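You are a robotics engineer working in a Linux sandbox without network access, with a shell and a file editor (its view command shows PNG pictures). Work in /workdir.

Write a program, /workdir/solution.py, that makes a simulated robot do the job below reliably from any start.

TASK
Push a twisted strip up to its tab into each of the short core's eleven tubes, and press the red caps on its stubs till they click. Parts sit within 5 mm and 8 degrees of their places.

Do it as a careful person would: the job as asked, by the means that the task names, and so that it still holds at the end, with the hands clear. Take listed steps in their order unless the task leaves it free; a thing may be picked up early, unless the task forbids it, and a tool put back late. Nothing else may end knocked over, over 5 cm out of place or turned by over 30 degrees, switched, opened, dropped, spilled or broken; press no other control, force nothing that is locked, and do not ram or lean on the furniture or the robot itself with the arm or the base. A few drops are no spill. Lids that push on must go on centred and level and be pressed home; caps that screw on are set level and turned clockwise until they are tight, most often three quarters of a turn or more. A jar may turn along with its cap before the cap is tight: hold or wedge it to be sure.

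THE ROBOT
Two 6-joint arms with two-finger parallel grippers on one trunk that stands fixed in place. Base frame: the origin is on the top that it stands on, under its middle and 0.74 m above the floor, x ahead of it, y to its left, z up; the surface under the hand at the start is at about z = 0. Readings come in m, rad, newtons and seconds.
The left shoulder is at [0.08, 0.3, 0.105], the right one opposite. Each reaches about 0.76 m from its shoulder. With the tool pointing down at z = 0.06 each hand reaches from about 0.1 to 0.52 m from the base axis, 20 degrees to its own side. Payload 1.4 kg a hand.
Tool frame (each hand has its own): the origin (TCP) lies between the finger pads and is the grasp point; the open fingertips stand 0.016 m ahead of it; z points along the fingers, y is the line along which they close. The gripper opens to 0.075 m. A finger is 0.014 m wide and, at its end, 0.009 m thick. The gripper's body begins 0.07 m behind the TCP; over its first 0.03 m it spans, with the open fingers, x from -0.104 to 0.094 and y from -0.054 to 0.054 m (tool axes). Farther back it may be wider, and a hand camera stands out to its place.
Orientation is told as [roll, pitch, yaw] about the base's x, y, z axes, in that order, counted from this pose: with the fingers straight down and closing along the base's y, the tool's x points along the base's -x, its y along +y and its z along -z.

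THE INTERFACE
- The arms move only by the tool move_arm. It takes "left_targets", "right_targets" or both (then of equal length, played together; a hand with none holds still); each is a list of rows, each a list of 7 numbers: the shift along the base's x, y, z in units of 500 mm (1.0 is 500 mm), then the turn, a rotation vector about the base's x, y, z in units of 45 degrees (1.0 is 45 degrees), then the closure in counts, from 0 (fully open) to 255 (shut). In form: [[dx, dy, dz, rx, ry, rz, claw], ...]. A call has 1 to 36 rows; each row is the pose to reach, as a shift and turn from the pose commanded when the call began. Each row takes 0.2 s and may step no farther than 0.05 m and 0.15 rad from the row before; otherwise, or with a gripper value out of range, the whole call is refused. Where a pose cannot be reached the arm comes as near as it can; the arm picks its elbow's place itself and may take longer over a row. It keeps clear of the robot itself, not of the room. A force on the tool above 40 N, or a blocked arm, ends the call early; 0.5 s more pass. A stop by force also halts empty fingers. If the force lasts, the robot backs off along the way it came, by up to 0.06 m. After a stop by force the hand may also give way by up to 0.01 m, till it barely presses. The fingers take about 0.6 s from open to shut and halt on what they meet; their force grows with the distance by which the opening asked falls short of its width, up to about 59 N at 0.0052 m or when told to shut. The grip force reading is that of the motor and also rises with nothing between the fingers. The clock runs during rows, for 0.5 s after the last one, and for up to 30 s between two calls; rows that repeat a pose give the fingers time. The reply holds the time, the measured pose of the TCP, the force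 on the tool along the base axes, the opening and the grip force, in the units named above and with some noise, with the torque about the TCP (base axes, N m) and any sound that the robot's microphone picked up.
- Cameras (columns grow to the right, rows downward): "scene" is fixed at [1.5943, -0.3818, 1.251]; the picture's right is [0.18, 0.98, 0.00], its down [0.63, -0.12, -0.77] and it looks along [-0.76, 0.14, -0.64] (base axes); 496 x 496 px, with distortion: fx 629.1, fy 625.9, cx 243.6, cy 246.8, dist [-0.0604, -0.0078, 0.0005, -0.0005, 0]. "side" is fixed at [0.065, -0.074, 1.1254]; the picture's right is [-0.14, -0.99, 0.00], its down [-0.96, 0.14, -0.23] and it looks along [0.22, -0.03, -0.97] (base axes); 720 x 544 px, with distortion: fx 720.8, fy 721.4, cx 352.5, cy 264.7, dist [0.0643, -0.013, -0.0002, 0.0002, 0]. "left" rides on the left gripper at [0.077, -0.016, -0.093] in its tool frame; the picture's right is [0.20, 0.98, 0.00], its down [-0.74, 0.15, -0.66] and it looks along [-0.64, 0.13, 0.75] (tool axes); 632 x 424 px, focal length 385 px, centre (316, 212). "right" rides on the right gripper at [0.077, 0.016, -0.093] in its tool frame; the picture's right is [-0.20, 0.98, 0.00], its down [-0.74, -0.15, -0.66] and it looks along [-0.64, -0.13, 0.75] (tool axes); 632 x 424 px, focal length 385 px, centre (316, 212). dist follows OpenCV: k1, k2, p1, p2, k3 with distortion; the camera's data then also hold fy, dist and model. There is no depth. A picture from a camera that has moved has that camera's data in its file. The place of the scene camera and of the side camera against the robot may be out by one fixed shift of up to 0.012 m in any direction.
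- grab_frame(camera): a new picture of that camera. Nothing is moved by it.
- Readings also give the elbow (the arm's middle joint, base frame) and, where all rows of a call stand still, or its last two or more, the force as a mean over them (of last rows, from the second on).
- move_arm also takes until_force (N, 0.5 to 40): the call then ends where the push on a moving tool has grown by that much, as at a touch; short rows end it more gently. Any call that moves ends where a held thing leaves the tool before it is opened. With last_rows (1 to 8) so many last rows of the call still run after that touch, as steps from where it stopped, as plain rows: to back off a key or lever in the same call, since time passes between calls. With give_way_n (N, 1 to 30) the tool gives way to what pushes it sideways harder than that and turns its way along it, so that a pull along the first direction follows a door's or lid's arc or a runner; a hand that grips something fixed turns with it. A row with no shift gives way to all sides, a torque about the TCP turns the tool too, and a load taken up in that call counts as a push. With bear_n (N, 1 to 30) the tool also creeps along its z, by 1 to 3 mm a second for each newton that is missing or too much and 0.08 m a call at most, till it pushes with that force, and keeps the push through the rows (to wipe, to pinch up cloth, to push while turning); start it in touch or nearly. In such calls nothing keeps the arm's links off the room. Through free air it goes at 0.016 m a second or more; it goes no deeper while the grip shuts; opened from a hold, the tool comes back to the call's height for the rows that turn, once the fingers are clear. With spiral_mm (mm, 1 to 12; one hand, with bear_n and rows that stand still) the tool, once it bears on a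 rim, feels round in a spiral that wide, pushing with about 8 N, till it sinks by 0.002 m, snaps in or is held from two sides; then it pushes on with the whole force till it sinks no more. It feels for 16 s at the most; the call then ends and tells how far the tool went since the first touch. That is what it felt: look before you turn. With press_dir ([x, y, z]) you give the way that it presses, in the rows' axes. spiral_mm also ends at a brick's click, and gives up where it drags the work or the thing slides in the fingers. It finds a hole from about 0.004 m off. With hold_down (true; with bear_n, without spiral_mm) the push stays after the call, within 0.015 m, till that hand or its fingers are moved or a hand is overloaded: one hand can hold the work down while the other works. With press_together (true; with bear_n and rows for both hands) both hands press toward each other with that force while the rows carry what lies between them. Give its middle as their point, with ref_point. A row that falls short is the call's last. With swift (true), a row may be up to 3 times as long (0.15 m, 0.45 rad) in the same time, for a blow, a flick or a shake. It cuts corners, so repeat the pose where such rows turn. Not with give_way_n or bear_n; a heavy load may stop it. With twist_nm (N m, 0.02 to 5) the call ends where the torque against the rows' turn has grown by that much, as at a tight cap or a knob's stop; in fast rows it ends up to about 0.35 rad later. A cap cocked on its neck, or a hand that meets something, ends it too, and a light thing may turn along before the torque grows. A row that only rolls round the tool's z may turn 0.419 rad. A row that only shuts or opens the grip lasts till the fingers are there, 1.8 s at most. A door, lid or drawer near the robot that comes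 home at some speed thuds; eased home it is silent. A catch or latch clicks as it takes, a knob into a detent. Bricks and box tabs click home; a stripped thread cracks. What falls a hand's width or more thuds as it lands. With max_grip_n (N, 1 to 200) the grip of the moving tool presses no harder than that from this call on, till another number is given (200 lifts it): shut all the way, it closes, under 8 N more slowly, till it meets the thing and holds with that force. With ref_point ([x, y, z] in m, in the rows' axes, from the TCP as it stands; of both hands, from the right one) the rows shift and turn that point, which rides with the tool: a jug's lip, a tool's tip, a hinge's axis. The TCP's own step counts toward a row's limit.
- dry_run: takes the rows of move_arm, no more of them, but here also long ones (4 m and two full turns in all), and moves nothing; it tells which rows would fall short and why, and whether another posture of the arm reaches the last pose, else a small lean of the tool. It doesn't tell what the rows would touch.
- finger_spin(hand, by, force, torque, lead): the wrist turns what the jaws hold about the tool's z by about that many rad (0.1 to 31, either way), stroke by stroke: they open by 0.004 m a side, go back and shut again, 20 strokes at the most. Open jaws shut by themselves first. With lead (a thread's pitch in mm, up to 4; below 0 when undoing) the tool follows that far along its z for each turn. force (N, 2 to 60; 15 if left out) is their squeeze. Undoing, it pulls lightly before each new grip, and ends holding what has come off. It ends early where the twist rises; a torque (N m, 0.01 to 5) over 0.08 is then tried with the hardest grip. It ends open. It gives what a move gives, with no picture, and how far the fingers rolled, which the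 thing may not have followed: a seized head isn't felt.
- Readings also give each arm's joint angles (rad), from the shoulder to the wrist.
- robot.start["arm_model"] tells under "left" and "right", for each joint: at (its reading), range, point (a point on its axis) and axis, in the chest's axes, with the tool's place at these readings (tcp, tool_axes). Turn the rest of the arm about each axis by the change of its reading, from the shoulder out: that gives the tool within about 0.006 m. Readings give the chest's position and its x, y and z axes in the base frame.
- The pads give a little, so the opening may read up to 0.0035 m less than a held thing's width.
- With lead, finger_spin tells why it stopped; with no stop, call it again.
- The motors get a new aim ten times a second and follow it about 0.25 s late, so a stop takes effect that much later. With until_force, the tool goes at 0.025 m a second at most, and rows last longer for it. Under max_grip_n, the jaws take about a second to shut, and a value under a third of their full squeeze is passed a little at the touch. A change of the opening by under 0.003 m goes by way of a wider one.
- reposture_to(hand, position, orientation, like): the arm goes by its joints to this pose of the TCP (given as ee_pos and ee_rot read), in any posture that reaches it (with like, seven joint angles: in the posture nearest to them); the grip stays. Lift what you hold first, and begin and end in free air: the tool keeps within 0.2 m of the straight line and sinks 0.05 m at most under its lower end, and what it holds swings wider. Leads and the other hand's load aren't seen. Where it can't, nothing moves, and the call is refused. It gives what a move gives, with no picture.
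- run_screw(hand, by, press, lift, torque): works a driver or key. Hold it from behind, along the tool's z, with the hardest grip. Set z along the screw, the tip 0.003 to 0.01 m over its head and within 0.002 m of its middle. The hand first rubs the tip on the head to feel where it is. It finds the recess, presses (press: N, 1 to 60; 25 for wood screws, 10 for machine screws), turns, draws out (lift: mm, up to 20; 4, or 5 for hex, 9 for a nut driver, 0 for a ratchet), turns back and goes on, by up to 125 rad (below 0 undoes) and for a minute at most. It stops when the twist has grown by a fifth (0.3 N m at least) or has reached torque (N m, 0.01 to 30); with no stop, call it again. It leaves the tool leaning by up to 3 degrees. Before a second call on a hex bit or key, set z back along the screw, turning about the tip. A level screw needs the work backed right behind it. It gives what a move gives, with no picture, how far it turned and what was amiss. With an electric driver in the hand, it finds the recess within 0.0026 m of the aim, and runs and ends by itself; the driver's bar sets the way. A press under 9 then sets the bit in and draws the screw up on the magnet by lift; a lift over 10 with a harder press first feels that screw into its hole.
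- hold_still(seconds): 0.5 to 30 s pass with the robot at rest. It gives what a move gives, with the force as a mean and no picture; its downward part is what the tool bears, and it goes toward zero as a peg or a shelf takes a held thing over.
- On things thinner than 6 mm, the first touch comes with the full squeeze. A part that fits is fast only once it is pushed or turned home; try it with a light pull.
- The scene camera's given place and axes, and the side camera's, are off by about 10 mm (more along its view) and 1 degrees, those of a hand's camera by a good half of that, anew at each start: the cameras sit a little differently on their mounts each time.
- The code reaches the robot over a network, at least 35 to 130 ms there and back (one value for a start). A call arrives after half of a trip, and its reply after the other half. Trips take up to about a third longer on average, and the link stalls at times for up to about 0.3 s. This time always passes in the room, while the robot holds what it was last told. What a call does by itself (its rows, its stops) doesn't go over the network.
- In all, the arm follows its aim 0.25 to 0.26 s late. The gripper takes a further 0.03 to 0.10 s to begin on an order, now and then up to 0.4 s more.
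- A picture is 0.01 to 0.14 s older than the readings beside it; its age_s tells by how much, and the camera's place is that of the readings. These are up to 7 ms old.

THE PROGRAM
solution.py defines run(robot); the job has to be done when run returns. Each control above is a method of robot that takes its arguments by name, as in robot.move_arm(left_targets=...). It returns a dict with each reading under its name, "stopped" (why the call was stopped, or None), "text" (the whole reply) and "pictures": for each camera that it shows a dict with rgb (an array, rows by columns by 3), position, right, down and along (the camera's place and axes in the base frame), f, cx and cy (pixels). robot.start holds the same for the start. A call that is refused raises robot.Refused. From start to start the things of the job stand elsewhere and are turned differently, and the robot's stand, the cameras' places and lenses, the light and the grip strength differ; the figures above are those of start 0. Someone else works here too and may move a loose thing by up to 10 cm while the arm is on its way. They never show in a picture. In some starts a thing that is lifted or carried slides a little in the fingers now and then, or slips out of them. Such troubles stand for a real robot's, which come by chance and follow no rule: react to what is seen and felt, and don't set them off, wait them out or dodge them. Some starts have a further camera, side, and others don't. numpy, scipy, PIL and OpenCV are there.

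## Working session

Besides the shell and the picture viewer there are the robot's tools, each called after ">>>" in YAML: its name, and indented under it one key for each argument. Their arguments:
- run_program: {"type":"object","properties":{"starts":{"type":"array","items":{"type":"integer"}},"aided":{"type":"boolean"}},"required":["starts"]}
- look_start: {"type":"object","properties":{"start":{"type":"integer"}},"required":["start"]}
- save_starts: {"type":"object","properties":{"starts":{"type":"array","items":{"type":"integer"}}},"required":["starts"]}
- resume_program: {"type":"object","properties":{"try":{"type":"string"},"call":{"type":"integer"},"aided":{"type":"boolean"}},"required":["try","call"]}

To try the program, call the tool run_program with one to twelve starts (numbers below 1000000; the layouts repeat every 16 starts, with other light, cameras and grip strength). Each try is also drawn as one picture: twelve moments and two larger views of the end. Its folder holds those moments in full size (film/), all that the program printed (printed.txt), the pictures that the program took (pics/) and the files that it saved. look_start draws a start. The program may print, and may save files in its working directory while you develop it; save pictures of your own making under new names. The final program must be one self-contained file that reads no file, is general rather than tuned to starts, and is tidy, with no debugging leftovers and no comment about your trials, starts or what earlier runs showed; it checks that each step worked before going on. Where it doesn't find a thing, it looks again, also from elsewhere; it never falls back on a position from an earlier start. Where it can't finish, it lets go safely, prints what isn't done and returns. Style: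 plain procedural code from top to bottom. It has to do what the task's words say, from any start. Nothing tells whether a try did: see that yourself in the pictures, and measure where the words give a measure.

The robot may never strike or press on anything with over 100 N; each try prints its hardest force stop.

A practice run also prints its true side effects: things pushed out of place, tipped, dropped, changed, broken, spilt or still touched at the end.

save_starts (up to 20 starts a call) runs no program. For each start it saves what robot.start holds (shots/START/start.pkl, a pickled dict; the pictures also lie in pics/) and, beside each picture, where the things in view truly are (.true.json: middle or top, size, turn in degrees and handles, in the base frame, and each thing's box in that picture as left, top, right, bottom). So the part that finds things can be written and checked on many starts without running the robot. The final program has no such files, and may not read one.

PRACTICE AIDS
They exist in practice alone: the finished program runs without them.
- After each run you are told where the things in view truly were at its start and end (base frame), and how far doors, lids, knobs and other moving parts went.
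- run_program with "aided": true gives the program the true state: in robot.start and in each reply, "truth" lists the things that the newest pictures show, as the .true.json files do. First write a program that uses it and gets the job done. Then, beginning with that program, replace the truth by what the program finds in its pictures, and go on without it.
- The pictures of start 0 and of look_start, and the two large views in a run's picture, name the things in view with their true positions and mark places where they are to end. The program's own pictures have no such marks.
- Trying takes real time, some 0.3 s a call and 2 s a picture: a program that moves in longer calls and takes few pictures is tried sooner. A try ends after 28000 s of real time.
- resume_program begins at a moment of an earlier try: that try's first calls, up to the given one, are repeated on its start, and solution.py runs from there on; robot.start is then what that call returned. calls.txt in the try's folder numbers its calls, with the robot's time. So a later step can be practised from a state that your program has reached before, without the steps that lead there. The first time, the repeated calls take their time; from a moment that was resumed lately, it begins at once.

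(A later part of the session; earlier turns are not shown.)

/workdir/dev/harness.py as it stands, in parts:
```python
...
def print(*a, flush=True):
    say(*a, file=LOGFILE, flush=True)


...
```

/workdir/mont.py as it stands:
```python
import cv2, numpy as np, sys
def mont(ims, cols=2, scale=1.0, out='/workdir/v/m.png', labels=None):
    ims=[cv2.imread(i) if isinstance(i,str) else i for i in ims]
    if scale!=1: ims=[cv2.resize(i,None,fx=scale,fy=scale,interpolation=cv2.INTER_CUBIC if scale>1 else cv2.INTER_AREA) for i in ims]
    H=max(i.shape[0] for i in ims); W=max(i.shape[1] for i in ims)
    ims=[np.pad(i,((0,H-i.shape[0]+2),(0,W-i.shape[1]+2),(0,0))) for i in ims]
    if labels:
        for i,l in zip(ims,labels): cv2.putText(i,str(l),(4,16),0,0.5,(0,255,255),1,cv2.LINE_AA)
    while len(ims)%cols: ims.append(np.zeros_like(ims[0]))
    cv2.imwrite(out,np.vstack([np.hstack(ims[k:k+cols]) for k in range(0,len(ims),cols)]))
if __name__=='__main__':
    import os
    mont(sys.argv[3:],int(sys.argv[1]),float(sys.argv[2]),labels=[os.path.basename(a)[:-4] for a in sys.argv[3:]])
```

```bash
cd /workdir; python - <<'E'
import ast
t=ast.parse(open('solution.py').read())
n=0
for f in ast.walk(t):
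    if isinstance(f,ast.FunctionDef):
        n+=1
        d=ast.get_docstring(f)
        if d: print(f.name+':',' '.join(d.split())[:170])
print(n,'functions;',sum(isinstance(x,ast.ClassDef) for x in ast.walk(t)),'classes')
E
```

```text
nudge: T moved by a shift and a turn that are given in its own axes.
gap: The shift and turn, in A's axes, that lead from A to B.
arm_chain: The tool's pose, and the shoulder, elbow, pitch joint and wrist centre.
ik: Joint angles for a tool pose, whatever their ranges; None where it is too far.
learn: An iterated Kalman update of the calibration from a residual that should be zero; notes the worst surprise.
joint_play: The covariance that the joints' play gives to a pose T measured in this view.
hand_parts: The fingers and their rail as convex pieces, each given by its corners in the tool frame.
cover: Paint a convex body into a mask.
on_plane: Where the rays through pixels meet the level plane at height z.
sample: Values between pixels; zero outside the picture.
edge_normals: Pixels of edge points, and the normals there that point to the side of `outward`.
find_edges: How far along each normal the image rises most steeply, and by how much a pixel.
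edge_slopes: How edge points move along their normals, in pixels, as T is nudged.
fit_outline: Fit a pose to edges. measure(view, T, reach) gives points, normals, misses and weights. A seventh unknown is the swelling of outlines by blur. Returns the pose, what the 
core_edges: Points on the mouths, round the label and along the dark seams in the yellow bands. For each: its place, its direction, the way to the bright side, and whether that is th
core_outline: The core's edge points that nothing hides, with their pixels, normals and kind.
slid_onto_core: The core's pose, turned about the eye to where its edges fit the picture best.
dark_ovals: Middle and longer axis, in pixels, of all that looks like a tube's mouth.
row_of_mouths: Pixels and places of the longest evenly spaced row of mouths, from left to right.
core_spread: How far the core may seem out of place in this view, as a covariance.
match_mouths: The core's pose as the mouths' middles give it, or None if too few of them show.
sight_core: Find the core in a view, refine the calibration, and set the view's pose by the core. The fit must be clearly better than those that lie whole tubes to the side of it.
strip_point: The point at x along a strip and at -1 to 1 across it.
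strip_edges: Points on a strip's rim: place, direction, the way out of the sheet, the sheet's normal.
add_colours: Balance the colours on the green mat, and tell for each pixel how much bare metal it shows.
strip_support: Millimetres of this strip's outline that the picture bears out, and that it could show.
strip_guesses: Likely poses, from blobs of metal that line up like a strip's lobes.
spread: A strip's covariance from spreads (m, degrees) that are told as for a strip lying level.
look_alikes: Poses that put the lobes in the same places: slid along the screw, and end for end.
fit_strip: The best pose near T, whichever end is the tab; with its support and information.
measure_tab: Edges of a tab in a tube. Its faces mirror the room, so any change of colour counts.
tab_edges: Points and directions on a tab's top and rear edges, and on the lower one of its near side.
tab_guesses: Poses of a strip in a tube whose edges match contrasts: for each roll the best, and the best near home.
find_tab: The pose of the strip in a tube, and the share of its tab's edges that the picture bears out.
sight_stub: Set a close view's pose by a stub's chamfers and flanks.
unevenness: How much the shade varies over a cap's top, beyond a slope. The closed end is even, the hollow one is not.
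red_spots: Where red patches of a cap's size lie, on the mat or loose on the core. A long patch gives two spots if two caps side by side fit it.
in_sight: The share of these points that a view shows.
hidden_from: Which points lie behind fixtures or tabs.
overlap: The share of strip A that lies along strip B.
grounded: A part set down on what must bear it, given the heights at which it may seem to float. Half of the least is put down to its distance from the eye, half to the arm, which 
strip_sighting: A strip near the guess as this view shows it, or None.
merge: Bring a list of parts up to date with a view's sightings; what it should show and doesn't is dropped.
hand_balls: Balls (x, y, z, radius with margin) in the tool frame that fill the fingers and the hand.
arm_balls: The same in the room, with what the hand holds and, last, the links from the upper arm on.
body_distance: From the robot's column and from its arms' feet and bases.
fixed_distance: From the core, the racks, the leaflet, the wall and the robot's body.
tab_distance: From the tabs that stand out of the tubes.
obstacles: What arm h must keep clear of beside the fixtures: loose parts, as a gauge of distance, and the other arm. Caps get a wider berth, since a finger that comes down on a rim
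big: The large balls and a fourth of the small ones.
clearances: The arm's least distances from the table, fixtures, tabs and itself, from parts and from the other arm.
camera_room: How much nearer the hand's camera may come to its own shoulder and upper arm.
near_body: Whether the hand, as it is commanded, comes so near the robot's body that the robot may hold it back.
row: A posture as a row of move_arm. Rows count from the measured pose, so that repeating a goal corrects the arm's lag; after a move in contact they count from the pose that 
is_allowed: Whether the robot would take a posture; near its body it is asked.
play: Run the arm through joint angles. Returns why it ended early, or None.
line: Joint angles along the straight way between two tool poses.
move: Move the tool straight to a pose.
settle: Take out the arm's lag; a turn counts by what it does a strip's length away.
set_down: Come down to a pose along `up`. If something is met a little short of it, stay there without pressing.
sweep: Joint angles from a to b, in steps that fit a row.
carrying_cost: The length of a straight way. It counts more where the part is over the core or next to the robot's body.
carrying_ways: Ways of two straight legs that keep a held part low and, as far as can be, over the mat; the best first.
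joint_ways: Ways by one more posture, the shortest first.
route: A free way to the goal; None if none is found.
travel: Go to a posture through free air; the other arm makes way if it must. True on arrival.
make_room: Park the other arm if it is near any of these tool poses.
look: Take a picture with this hand's camera; what either arm hides is masked.
blank_view: A view in the tool's frame with the fingers' mask, to judge what a pose would show.
shown: Which points the camera would see with the tool at T, past some balls.
viewpoints: Free postures that show points X from one of the given eyes, the best first. The other arm is reckoned with only if its way is given, as tool poses; else it can make room
eyes_round: Random places round a point, within ranges of distance, bearing and elevation (degrees).
go_to_see: Bring an empty hand to the best viewpoint that it can get to. True on arrival.
grazing: A penalty for eyes that would see the core's face nearly edge-on.
find_core: Look at one likely place after another, following up each row of mouths, till the core is seen.
calibrate: Sight the core from the postures about which the calibration knows least. False if the sightings disagree.
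mat_points: A grid over the mat, where parts may lie.
scan: Look down on some points and bring the map up to date.
survey: Scan points patch by patch, from left to right.
holds: Whether the shut fingers read otherwise than they do when empty.
close_up: Look at a part from just above, if possible with the hand turned as it will take it.
is_clear: Whether the hand can come down to a grasp, shut and rise again.
pick: Take a part as planned, `lift` higher than the map has it, and raise it. True if it was taken.
let_go: Open by degrees, so that the fingers steady the part as it settles, and rise.
lay_down: Carry what is held to a place on the mat and leave it there. True if it got there.
free_spots: Poses on the mat before the core where a part would lie in the clear, the roomiest first.
by_the_mouths: Which points would be hard to get at once the tabs stand out over them.
endangered: The points of loose parts that lie by the mouths.
crowding: How far points X are from points Y by the mouths; lengthwise counts little, as a hand there leans back.
resting: The tool's pose, at the height that holds its part just over the mat; None if there's no room for it.
roll_of: The tab's lean from upright, about the strip's length.
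lean: How far a held strip is rolled from having its tab along the fingers.
holding: The tool's pose that brings a held strip's axis onto T's, with the fingers along T's z.
hand_over: The tool astride a strip at x, its fingertips `depth` past the axis. It tilts about the strip and pitches along it; with way 1 its camera is on the tab's side.
grasp_choices: Grasps on the tab's faces, on its edges or on a neck: cost, x, tilt, pitch, way, opening, least depth.
strip_grasps: Clear grasps within reach, the best first; the direct ones suit a tube as they are. The jaws turn a tab till its faces lie on them, unless they catch it by its edges. On 
in_tube: A strip's pose in line with a tube, tab upright, this far short of home.
squaring_pose: The tool on a tab's end, leaning back so far that it can push the tab home, or as far as there's room.
is_roomy: Whether the arm takes a pose with some range to spare and with its camera clear of its own shoulder.
hand_roll: How far the hand must lean aside to fill a tube with this grip; None if it can't do it.
can_insert: Whether the arm can fill a tube with one of the usual grips.
direct_grasp: The best grasp with which an arm can take a strip straight to a tube, or None.
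strip_place: Where to lay a strip so that it can be taken to a tube, however it settles: the tool's pose and the strip's.
strip_plan: A grasp that brings the strip to the tube, or else one with a place to lay it down; or None.
burdened: Whether another strip lies across this one.
outer_side: The side on which the core ends nearer a shoulder; its tubes are the hardest to fill, so they come first.
choose_strip: The strip, arm and grasp to go on with. What is in the way comes first, what needs no restaging next.
watch: Bring the other hand's camera to where it sees some points and the core, clear of h's way.
inserting: The tool's pose that holds its strip on the tube's axis, this far short of home.
fit_about: Fit a strip that may have moved about a pivot, from the best of some moves (mm, degrees). Returns the share of its outline that the picture bears out, and its pose.
measure_grip: Measure the held strip against the core with the other hand's camera. False if that fails. As a rule it can only have slid and pitched between the pads; failing that, it 
strip_offsets: How far the held strip is short of home, and how far its tab's end and its tip are off the tube's axis.
edge_gap: How far the tool can go along the tubes before its fingers' sloping backs meet the core's edge.
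slide: Move the held strip onto the tube's axis, this far short of home. True unless it stopped well short.
line_up: Hold the strip just before the mouth and in line with it, as the other camera sees it. True if so.
push_in: Push the held strip in till the fingers near the core's edge. Returns what is left to go.
lean_back: Lean the hand back about the tab, which turns in the pinch as the tube keeps its strip level.
start_strip: Guide the held strip into the tube as far as the fingers let it. Returns what is left to go, or None.
square_tab: Take a tab by its end, turn it upright but for a bias, push it home and let go. True if it was there. A tab that lies flat is first tipped up by one finger that comes dow
push_home: Push a held tab home, raising and lowering it, since the strip's edges catch on the mouth's rim.
step_off: Open the fingers round a tab and rise clear of it.
hop: Go to a pose over the tabs; straight there if it is near. True on arrival.
check_tab: Look at a tube aslant. Returns how far its strip is short of home, its roll, and whether that is sure.
seat: Bring a strip that lies in its tube home, with its tab upright, and note how it is seen to end.
find_hanging: Look at a tube from the side. Returns the pose of a strip that hangs far out of it, or None.
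draw_out: Take a strip that hangs far out of a tube by its tab and draw it out. True if the hand has it.
fill_tube: Put the held strip into a tube; if it is left hanging out, draw it out and begin anew.
take: Look closely at a part, plan anew and pick it up. Returns the grasp, or None.
give_up_hold: After a step has failed: lay down what is still held, or look for what has gone.
strip_step: Put one of these strips into the tube, or lay it ready for that. False if none can be had.
cap_grasp: A grasp on a standing cap, with the fingertips `short` of its middle on the side to which the hand leans.
cap_grasps: Clear grasps from above, the best first.
low_grasps: Clear grasps that come in aslant to a cap by the mouths, and draw it out from under the tabs.
over_stub: A cap's pose with its rim this high over a stub's top.
stub_yaw: How to turn the hand to bring a cap onto a stub; None if it can't.
stub_pitches: The pitches of the hand with which an arm can bring a cap onto a stub, or onto none in particular.
cap_place: Where to stand a cap so that it can be taken to the stub from there: the tool's pose and the cap's.
cap_plan: A grasp that brings the cap to the stub, or else one with a place to stand it; or None.
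choose_cap: The cap, arm and grasp to go on with. With no stub given, the cap is only to be stood elsewhere.
fallen_pose: Look at a cap from above and, if it is on its side, from one end. Returns its pose, with z toward the closed end; None if it stands or isn't made out.
fallen_grasps: Clear grasps on a fallen cap, each with the pitch at which the hand is to let go.
turning_plan: A grasp on a fallen cap with a place where it is set down nearly upright, or else can be turned; or None.
turn_cap: If a cap has fallen over, turn it toward upright, or take it to where there is room for that.
measure_held_cap: Measure the held cap against its stub with both hands' cameras. False if that fails.
cap_height: How far the held cap's rim is over the stubs' tops.
start_cap: Bring the held cap down over the stub. True once it has sunk onto it.
press_down: Press straight down on a cap, harder by degrees, till it clicks; then ease off. True if it clicked.
check_cap: Look at a stub. Returns how far its cap is above home, or None if it has none.
press_cap: Press the held cap onto a stub. True if it has left the hand that way.
cap_step: Put one of these caps on the stub, or stand it somewhere better. False if none can be had.
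attempt: Run one step of the job. If it breaks off, empty the hands so that the next can begin.
clearing_step: Take away a part that the tabs would shut in, or a strip that crowds one. False if there is none to be had. The strips go before a cap that needs a tight grasp, unless th
freeing_step: With none of these strips to be had otherwise: take away a cap beside one, or else a strip as best can be.
fill_tubes: Fill the tubes in turn. Caps are moved if the tabs would shut them in, or if they bar the last strips.
inspect_tabs: Look at every tab and seat again those that have shifted, till they and their neighbours are right.
232 functions; 0 classes
```

>>> run_program:
  starts: [332,333,334,335]

```text
start 332: the program ran to its end; ended at 1449 s after 942 calls; force stops 1, the hardest at 49 N; side effects: none; picture: runs/055_start332/film.png
truly, at the start (base frame, m): tabbed strip middle [0.256, 0.46, 0.01], turned 176.0 degrees; tabbed strip middle [0.212, 0.327, 0.009], turned 141.0 degrees; tabbed strip middle [0.455, 0.41, 0.009], turned 78.0 degrees; tabbed strip middle [0.239, 0.185, 0.019], turned -177.0 degrees; tabbed strip middle [0.279, -0.046, 0.009], turned -125.0 degrees; tabbed strip middle [0.346, 0.36, 0.018], turned 104.0 degrees; tabbed strip middle [0.368, -0.41, 0.009], turned 131.0 degrees; tabbed strip middle [0.359, -0.207, 0.03], turned 0.0 degrees; tabbed strip middle [0.359, -0.24, 0.03], turned 0.0 degrees; tabbed strip middle [0.359, -0.273, 0.03], turned 0.0 degrees; tabbed strip middle [0.207, -0.31, 0.009], turned -76.0 degrees; red dust cap middle [0.277, 0.184, 0.01], turned 73.0 degrees; red dust cap middle [0.278, 0.121, 0.01], turned -177.0 degrees; leaflet middle [0.632, 0.07, 0.133], turned -91.0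 degrees
truly, at the end (base frame, m): tabbed strip middle [0.409, -0.066, 0.043], turned 0.0 degrees; tabbed strip middle [0.409, 0.101, 0.043], turned -1.0 degrees; tabbed strip middle [0.409, 0.129, 0.043], turned -1.0 degrees; tabbed strip middle [0.409, 0.158, 0.043], turned -1.0 degrees; tabbed strip middle [0.409, 0.186, 0.043], turned -1.0 degrees; tabbed strip middle [0.408, -0.094, 0.043], turned 0.0 degrees; tabbed strip middle [0.409, -0.039, 0.043], turned 0.0 degrees; tabbed strip middle [0.409, 0.073, 0.043], turned 0.0 degrees; tabbed strip middle [0.409, 0.045, 0.043], turned 0.0 degrees; tabbed strip middle [0.406, 0.018, 0.043], turned 0.0 degrees; tabbed strip middle [0.406, -0.011, 0.043], turned 0.0 degrees; red dust cap middle [0.415, 0.18, 0.081], turned 86.0 degrees; red dust cap middle [0.415, -0.09, 0.081], turned 158.0 degrees

start 333: the program ran to its end; ended at 1570 s after 990 calls; force stops 1, the hardest at 45 N; side effects: none; picture: runs/055_start333/film.png
truly, at the start (base frame, m): tabbed strip middle [0.355, 0.282, 0.009], turned -1.0 degrees; tabbed strip middle [0.368, 0.306, 0.009], turned 173.0 degrees; tabbed strip middle [0.359, 0.161, 0.03], turned 0.0 degrees; tabbed strip middle [0.194, 0.002, 0.009], turned -6.0 degrees; tabbed strip middle [0.359, 0.095, 0.03], turned 0.0 degrees; tabbed strip middle [0.359, 0.062, 0.03], turned 0.0 degrees; tabbed strip middle [0.242, -0.391, 0.009], turned -90.0 degrees; tabbed strip middle [0.228, -0.137, 0.009], turned 130.0 degrees; tabbed strip middle [0.268, -0.292, 0.009], turned -161.0 degrees; tabbed strip middle [0.359, -0.415, 0.018], turned -94.0 degrees; tabbed strip middle [0.393, -0.585, 0.01], turned -164.0 degrees; red dust cap middle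 [0.179, 0.03, 0.01], turned 28.0 degrees; red dust cap middle [0.332, -0.141, 0.01], turned -130.0 degrees; leaflet middle [0.627, -0.177, 0.133], turned -92.0 degrees
truly, at the end (base frame, m): tabbed strip middle [0.409, -0.072, 0.043], turned 0.0 degrees; tabbed strip middle [0.409, -0.043, 0.043], turned 1.0 degrees; tabbed strip middle [0.409, -0.099, 0.043], turned 1.0 degrees; tabbed strip middle [0.409, -0.016, 0.043], turned 0.0 degrees; tabbed strip middle [0.409, -0.211, 0.043], turned 1.0 degrees; tabbed strip middle [0.409, -0.24, 0.043], turned 0.0 degrees; tabbed strip middle [0.409, -0.295, 0.043], turned 0.0 degrees; tabbed strip middle [0.409, -0.267, 0.043], turned 1.0 degrees; tabbed strip middle [0.409, -0.183, 0.043], turned 1.0 degrees; tabbed strip middle [0.409, -0.155, 0.043], turned 1.0 degrees; tabbed strip middle [0.409, -0.128, 0.043], turned 1.0 degrees; red dust cap middle [0.415, -0.29, 0.081], turned 77.0 degrees; red dust cap middle [0.415, -0.02, 0.081], turned -47.0 degrees; leaflet middle [0.627, -0.177, 0.133], turned -92.0 degrees

start 334: the program ran to its end; ended at 1315 s after 783 calls; force stops 0; side effects: none; picture: runs/055_start334/film.png
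truly, at the start (base frame, m): tabbed strip middle [0.359, 0.377, 0.03], turned 0.0 degrees; tabbed strip middle [0.359, 0.344, 0.03], turned 0.0 degrees; tabbed strip middle [0.295, 0.472, 0.009], turned 81.0 degrees; tabbed strip middle [0.359, 0.278, 0.03], turned 0.0 degrees; tabbed strip middle [0.217, 0.075, 0.009], turned -118.0 degrees; tabbed strip middle [0.248, 0.301, 0.009], turned -91.0 degrees; tabbed strip middle [0.177, -0.194, 0.009], turned -154.0 degrees; tabbed strip middle [0.413, -0.399, 0.009], turned 13.0 degrees; tabbed strip middle [0.303, -0.082, 0.01], turned 42.0 degrees; tabbed strip middle [0.359, -0.323, 0.03], turned 0.0 degrees; tabbed strip middle [0.359, -0.356, 0.03], turned 0.0 degrees; red dust cap middle [0.287, -0.048, 0.01], turned -115.0 degrees; red dust cap middle [0.301, 0.007, 0.01], turned -5.0 degrees; leaflet middle [0.636, -0.007, 0.133], turned -90.0 degrees
truly, at the end (base frame, m): tabbed strip middle [0.409, 0.107, 0.043], turned 0.0 degrees; tabbed strip middle [0.409, 0.079, 0.043], turned 0.0 degrees; tabbed strip middle [0.409, -0.145, 0.043], turned 0.0 degrees; tabbed strip middle [0.409, 0.023, 0.043], turned -1.0 degrees; tabbed strip middle [0.409, 0.051, 0.043], turned 0.0 degrees; tabbed strip middle [0.409, -0.088, 0.043], turned 0.0 degrees; tabbed strip middle [0.409, -0.117, 0.043], turned 0.0 degrees; tabbed strip middle [0.407, -0.061, 0.043], turned 0.0 degrees; tabbed strip middle [0.409, 0.135, 0.043], turned -1.0 degrees; tabbed strip middle [0.409, -0.033, 0.043], turned 0.0 degrees; tabbed strip middle [0.409, -0.005, 0.043], turned 0.0 degrees; red dust cap middle [0.415, 0.13, 0.081], turned -126.0 degrees; red dust cap middle [0.415, -0.14, 0.081], turned -5.0 degrees

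start 335: the program ran to its end; ended at 1343 s after 836 calls; force stops 0; side effects: none; picture: runs/055_start335/film.png
truly, at the start (base frame, m): tabbed strip middle [0.327, 0.544, 0.009], turned 29.0 degrees; tabbed strip middle [0.294, 0.228, 0.009], turned -4.0 degrees; tabbed strip middle [0.359, 0.361, 0.03], turned 0.0 degrees; tabbed strip middle [0.226, 0.156, 0.009], turned -17.0 degrees; tabbed strip middle [0.359, 0.295, 0.03], turned 0.0 degrees; tabbed strip middle [0.216, 0.334, 0.009], turned -71.0 degrees; tabbed strip middle [0.201, 0.045, 0.009], turned 170.0 degrees; tabbed strip middle [0.275, -0.176, 0.023], turned 168.0 degrees; tabbed strip middle [0.363, -0.411, 0.01], turned -84.0 degrees; tabbed strip middle [0.226, -0.275, 0.009], turned -112.0 degrees; tabbed strip middle [0.289, -0.098, 0.009], turned -154.0 degrees; red dust cap middle [0.301, 0.182, 0.01], turned 83.0 degrees; red dust cap middle [0.27, 0.004, 0.01], turned 121.0 degrees; leaflet middle [0.639, 0.045, 0.133], turned -90.0 degrees
truly, at the end (base frame, m): tabbed strip middle [0.409, 0.185, 0.043], turned -1.0 degrees; tabbed strip middle [0.409, 0.13, 0.043], turned -1.0 degrees; tabbed strip middle [0.409, -0.011, 0.043], turned -1.0 degrees; tabbed strip middle [0.409, 0.101, 0.043], turned -1.0 degrees; tabbed strip middle [0.409, 0.157, 0.043], turned -1.0 degrees; tabbed strip middle [0.409, 0.073, 0.043], turned -1.0 degrees; tabbed strip middle [0.409, -0.095, 0.043], turned 1.0 degrees; tabbed strip middle [0.409, -0.067, 0.043], turned 1.0 degrees; tabbed strip middle [0.409, 0.044, 0.043], turned 0.0 degrees; tabbed strip middle [0.409, -0.038, 0.043], turned -1.0 degrees; tabbed strip middle [0.409, 0.018, 0.043], turned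 -1.0 degrees; red dust cap middle [0.415, 0.18, 0.081], turned 101.0 degrees; red dust cap middle [0.415, -0.09, 0.081], turned 133.0 degrees
```

```bash
cd /workdir; wc -c runs/05[345]_start*/printed.txt | tail -n 1; cmp solution.py runs/055_start335/solution.py && cmp solution.py runs/053_start320/solution.py && echo "same file as tried"; sed -n '/^def seat(/,/^def find_hanging/p' solution.py; sed -n '/^def press_cap(/,/^def cap_step/p' solution.py
files=""; for d in runs/05[345]_start*; do f=$(ls $d/pics | grep -v json | sort -n | tail -n 6 | head -n 1); s=${d##*start}; cp $d/pics/$f v/end_$s.png; files="$files v/end_$s.png"; done; python mont.py 4 0.72 $files
```

```text
0 total
same file as tried
def seat(h, tube, short, roll):
    """Bring a strip that lies in its tube home, with its tab upright, and note how it is seen to end."""
    W["filled"][tube] = True
    make_room(h, seating_way(h, tube))
    bias, misses = 0.0, 0
    for back in (0.003, 0.004, 0.006, 0.001, 0.003, 0.005, 0.007, 0.002):
        there = square_tab(h, tube, max(short, 0), roll, bias, 0.0 if misses else back)
        short, roll, sure = check_tab(h, tube)
        W["seated"][tube] = sure and short < 0.0025 and abs(roll) < 4.5 * DEG
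        misses = 0 if there else misses + 1
        if W["seated"][tube]:
            return
        if misses > 1 or not sure and find_hanging(h, tube) is not None:
            W["filled"][tube] = False
            return
        if misses and not sure:
            short, roll = 0.0, 0.0
        bias = np.clip(bias - 0.6 * roll, -0.17, 0.17) if sure and abs(roll) < 20 * DEG else 0.0


def find_hanging(h, tube):
def press_cap(h, stub):
    """Press the held cap onto a stub. True if it has left the hand that way."""
    yaw, pitch = stub_yaw(h, stub, W["held"][h]["grip"]), W["held"][h]["pitch"]
    if yaw is None or not start_cap(h, stub, yaw):
        return False
    home = over_stub(stub, COLLAR_TOP - STUB_TOP, yaw)
    heard = press_down(h, home @ inv(W["held"][h]["grip"]))
    let_go(h, 0.016)
    on_top = hand_over(home, 0.007 * np.cos(pitch), -CAP_HEIGHT / 2 - 0.007 * np.sin(pitch), pitch=pitch)
    for presses in range(3):
        proud = check_cap(h, stub)
        W["capped"][stub] = proud is not None or heard
        W["clicked"][stub] = heard if proud is None else proud < 0.002 and (heard or presses > 0)
        if W["clicked"][stub] or proud is None or not travel(h, ik(h, shifted(on_top, 0.03 * EZ)), 0):
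            break
        settle(h, shifted(on_top, 0.02 * EZ))
        heard = press_down(h, on_top)
        move(h, shifted(on_top, 0.04 * EZ), 0.015)
    return True


def cap_step(caps, stub, manners=MANNERS):
```

View /workdir/v/m.png

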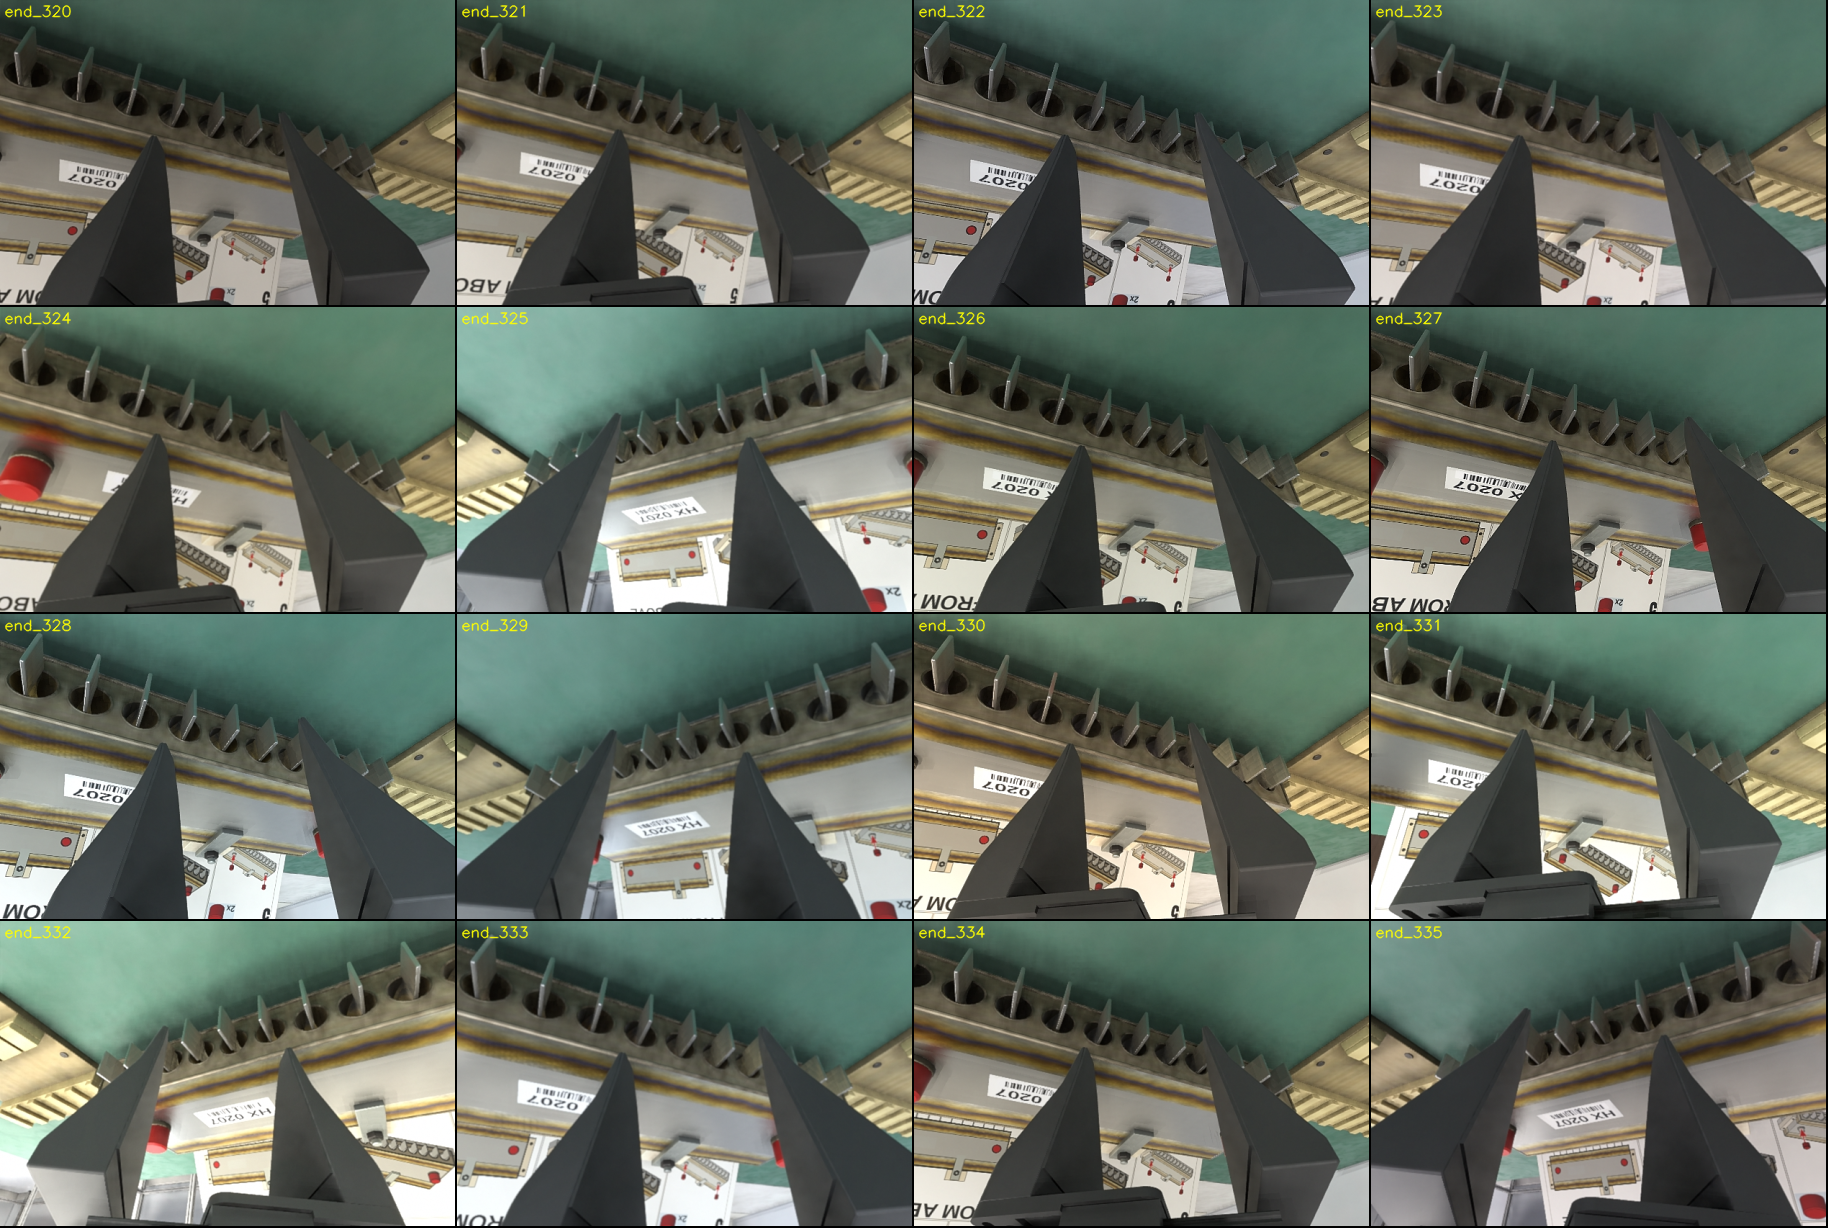

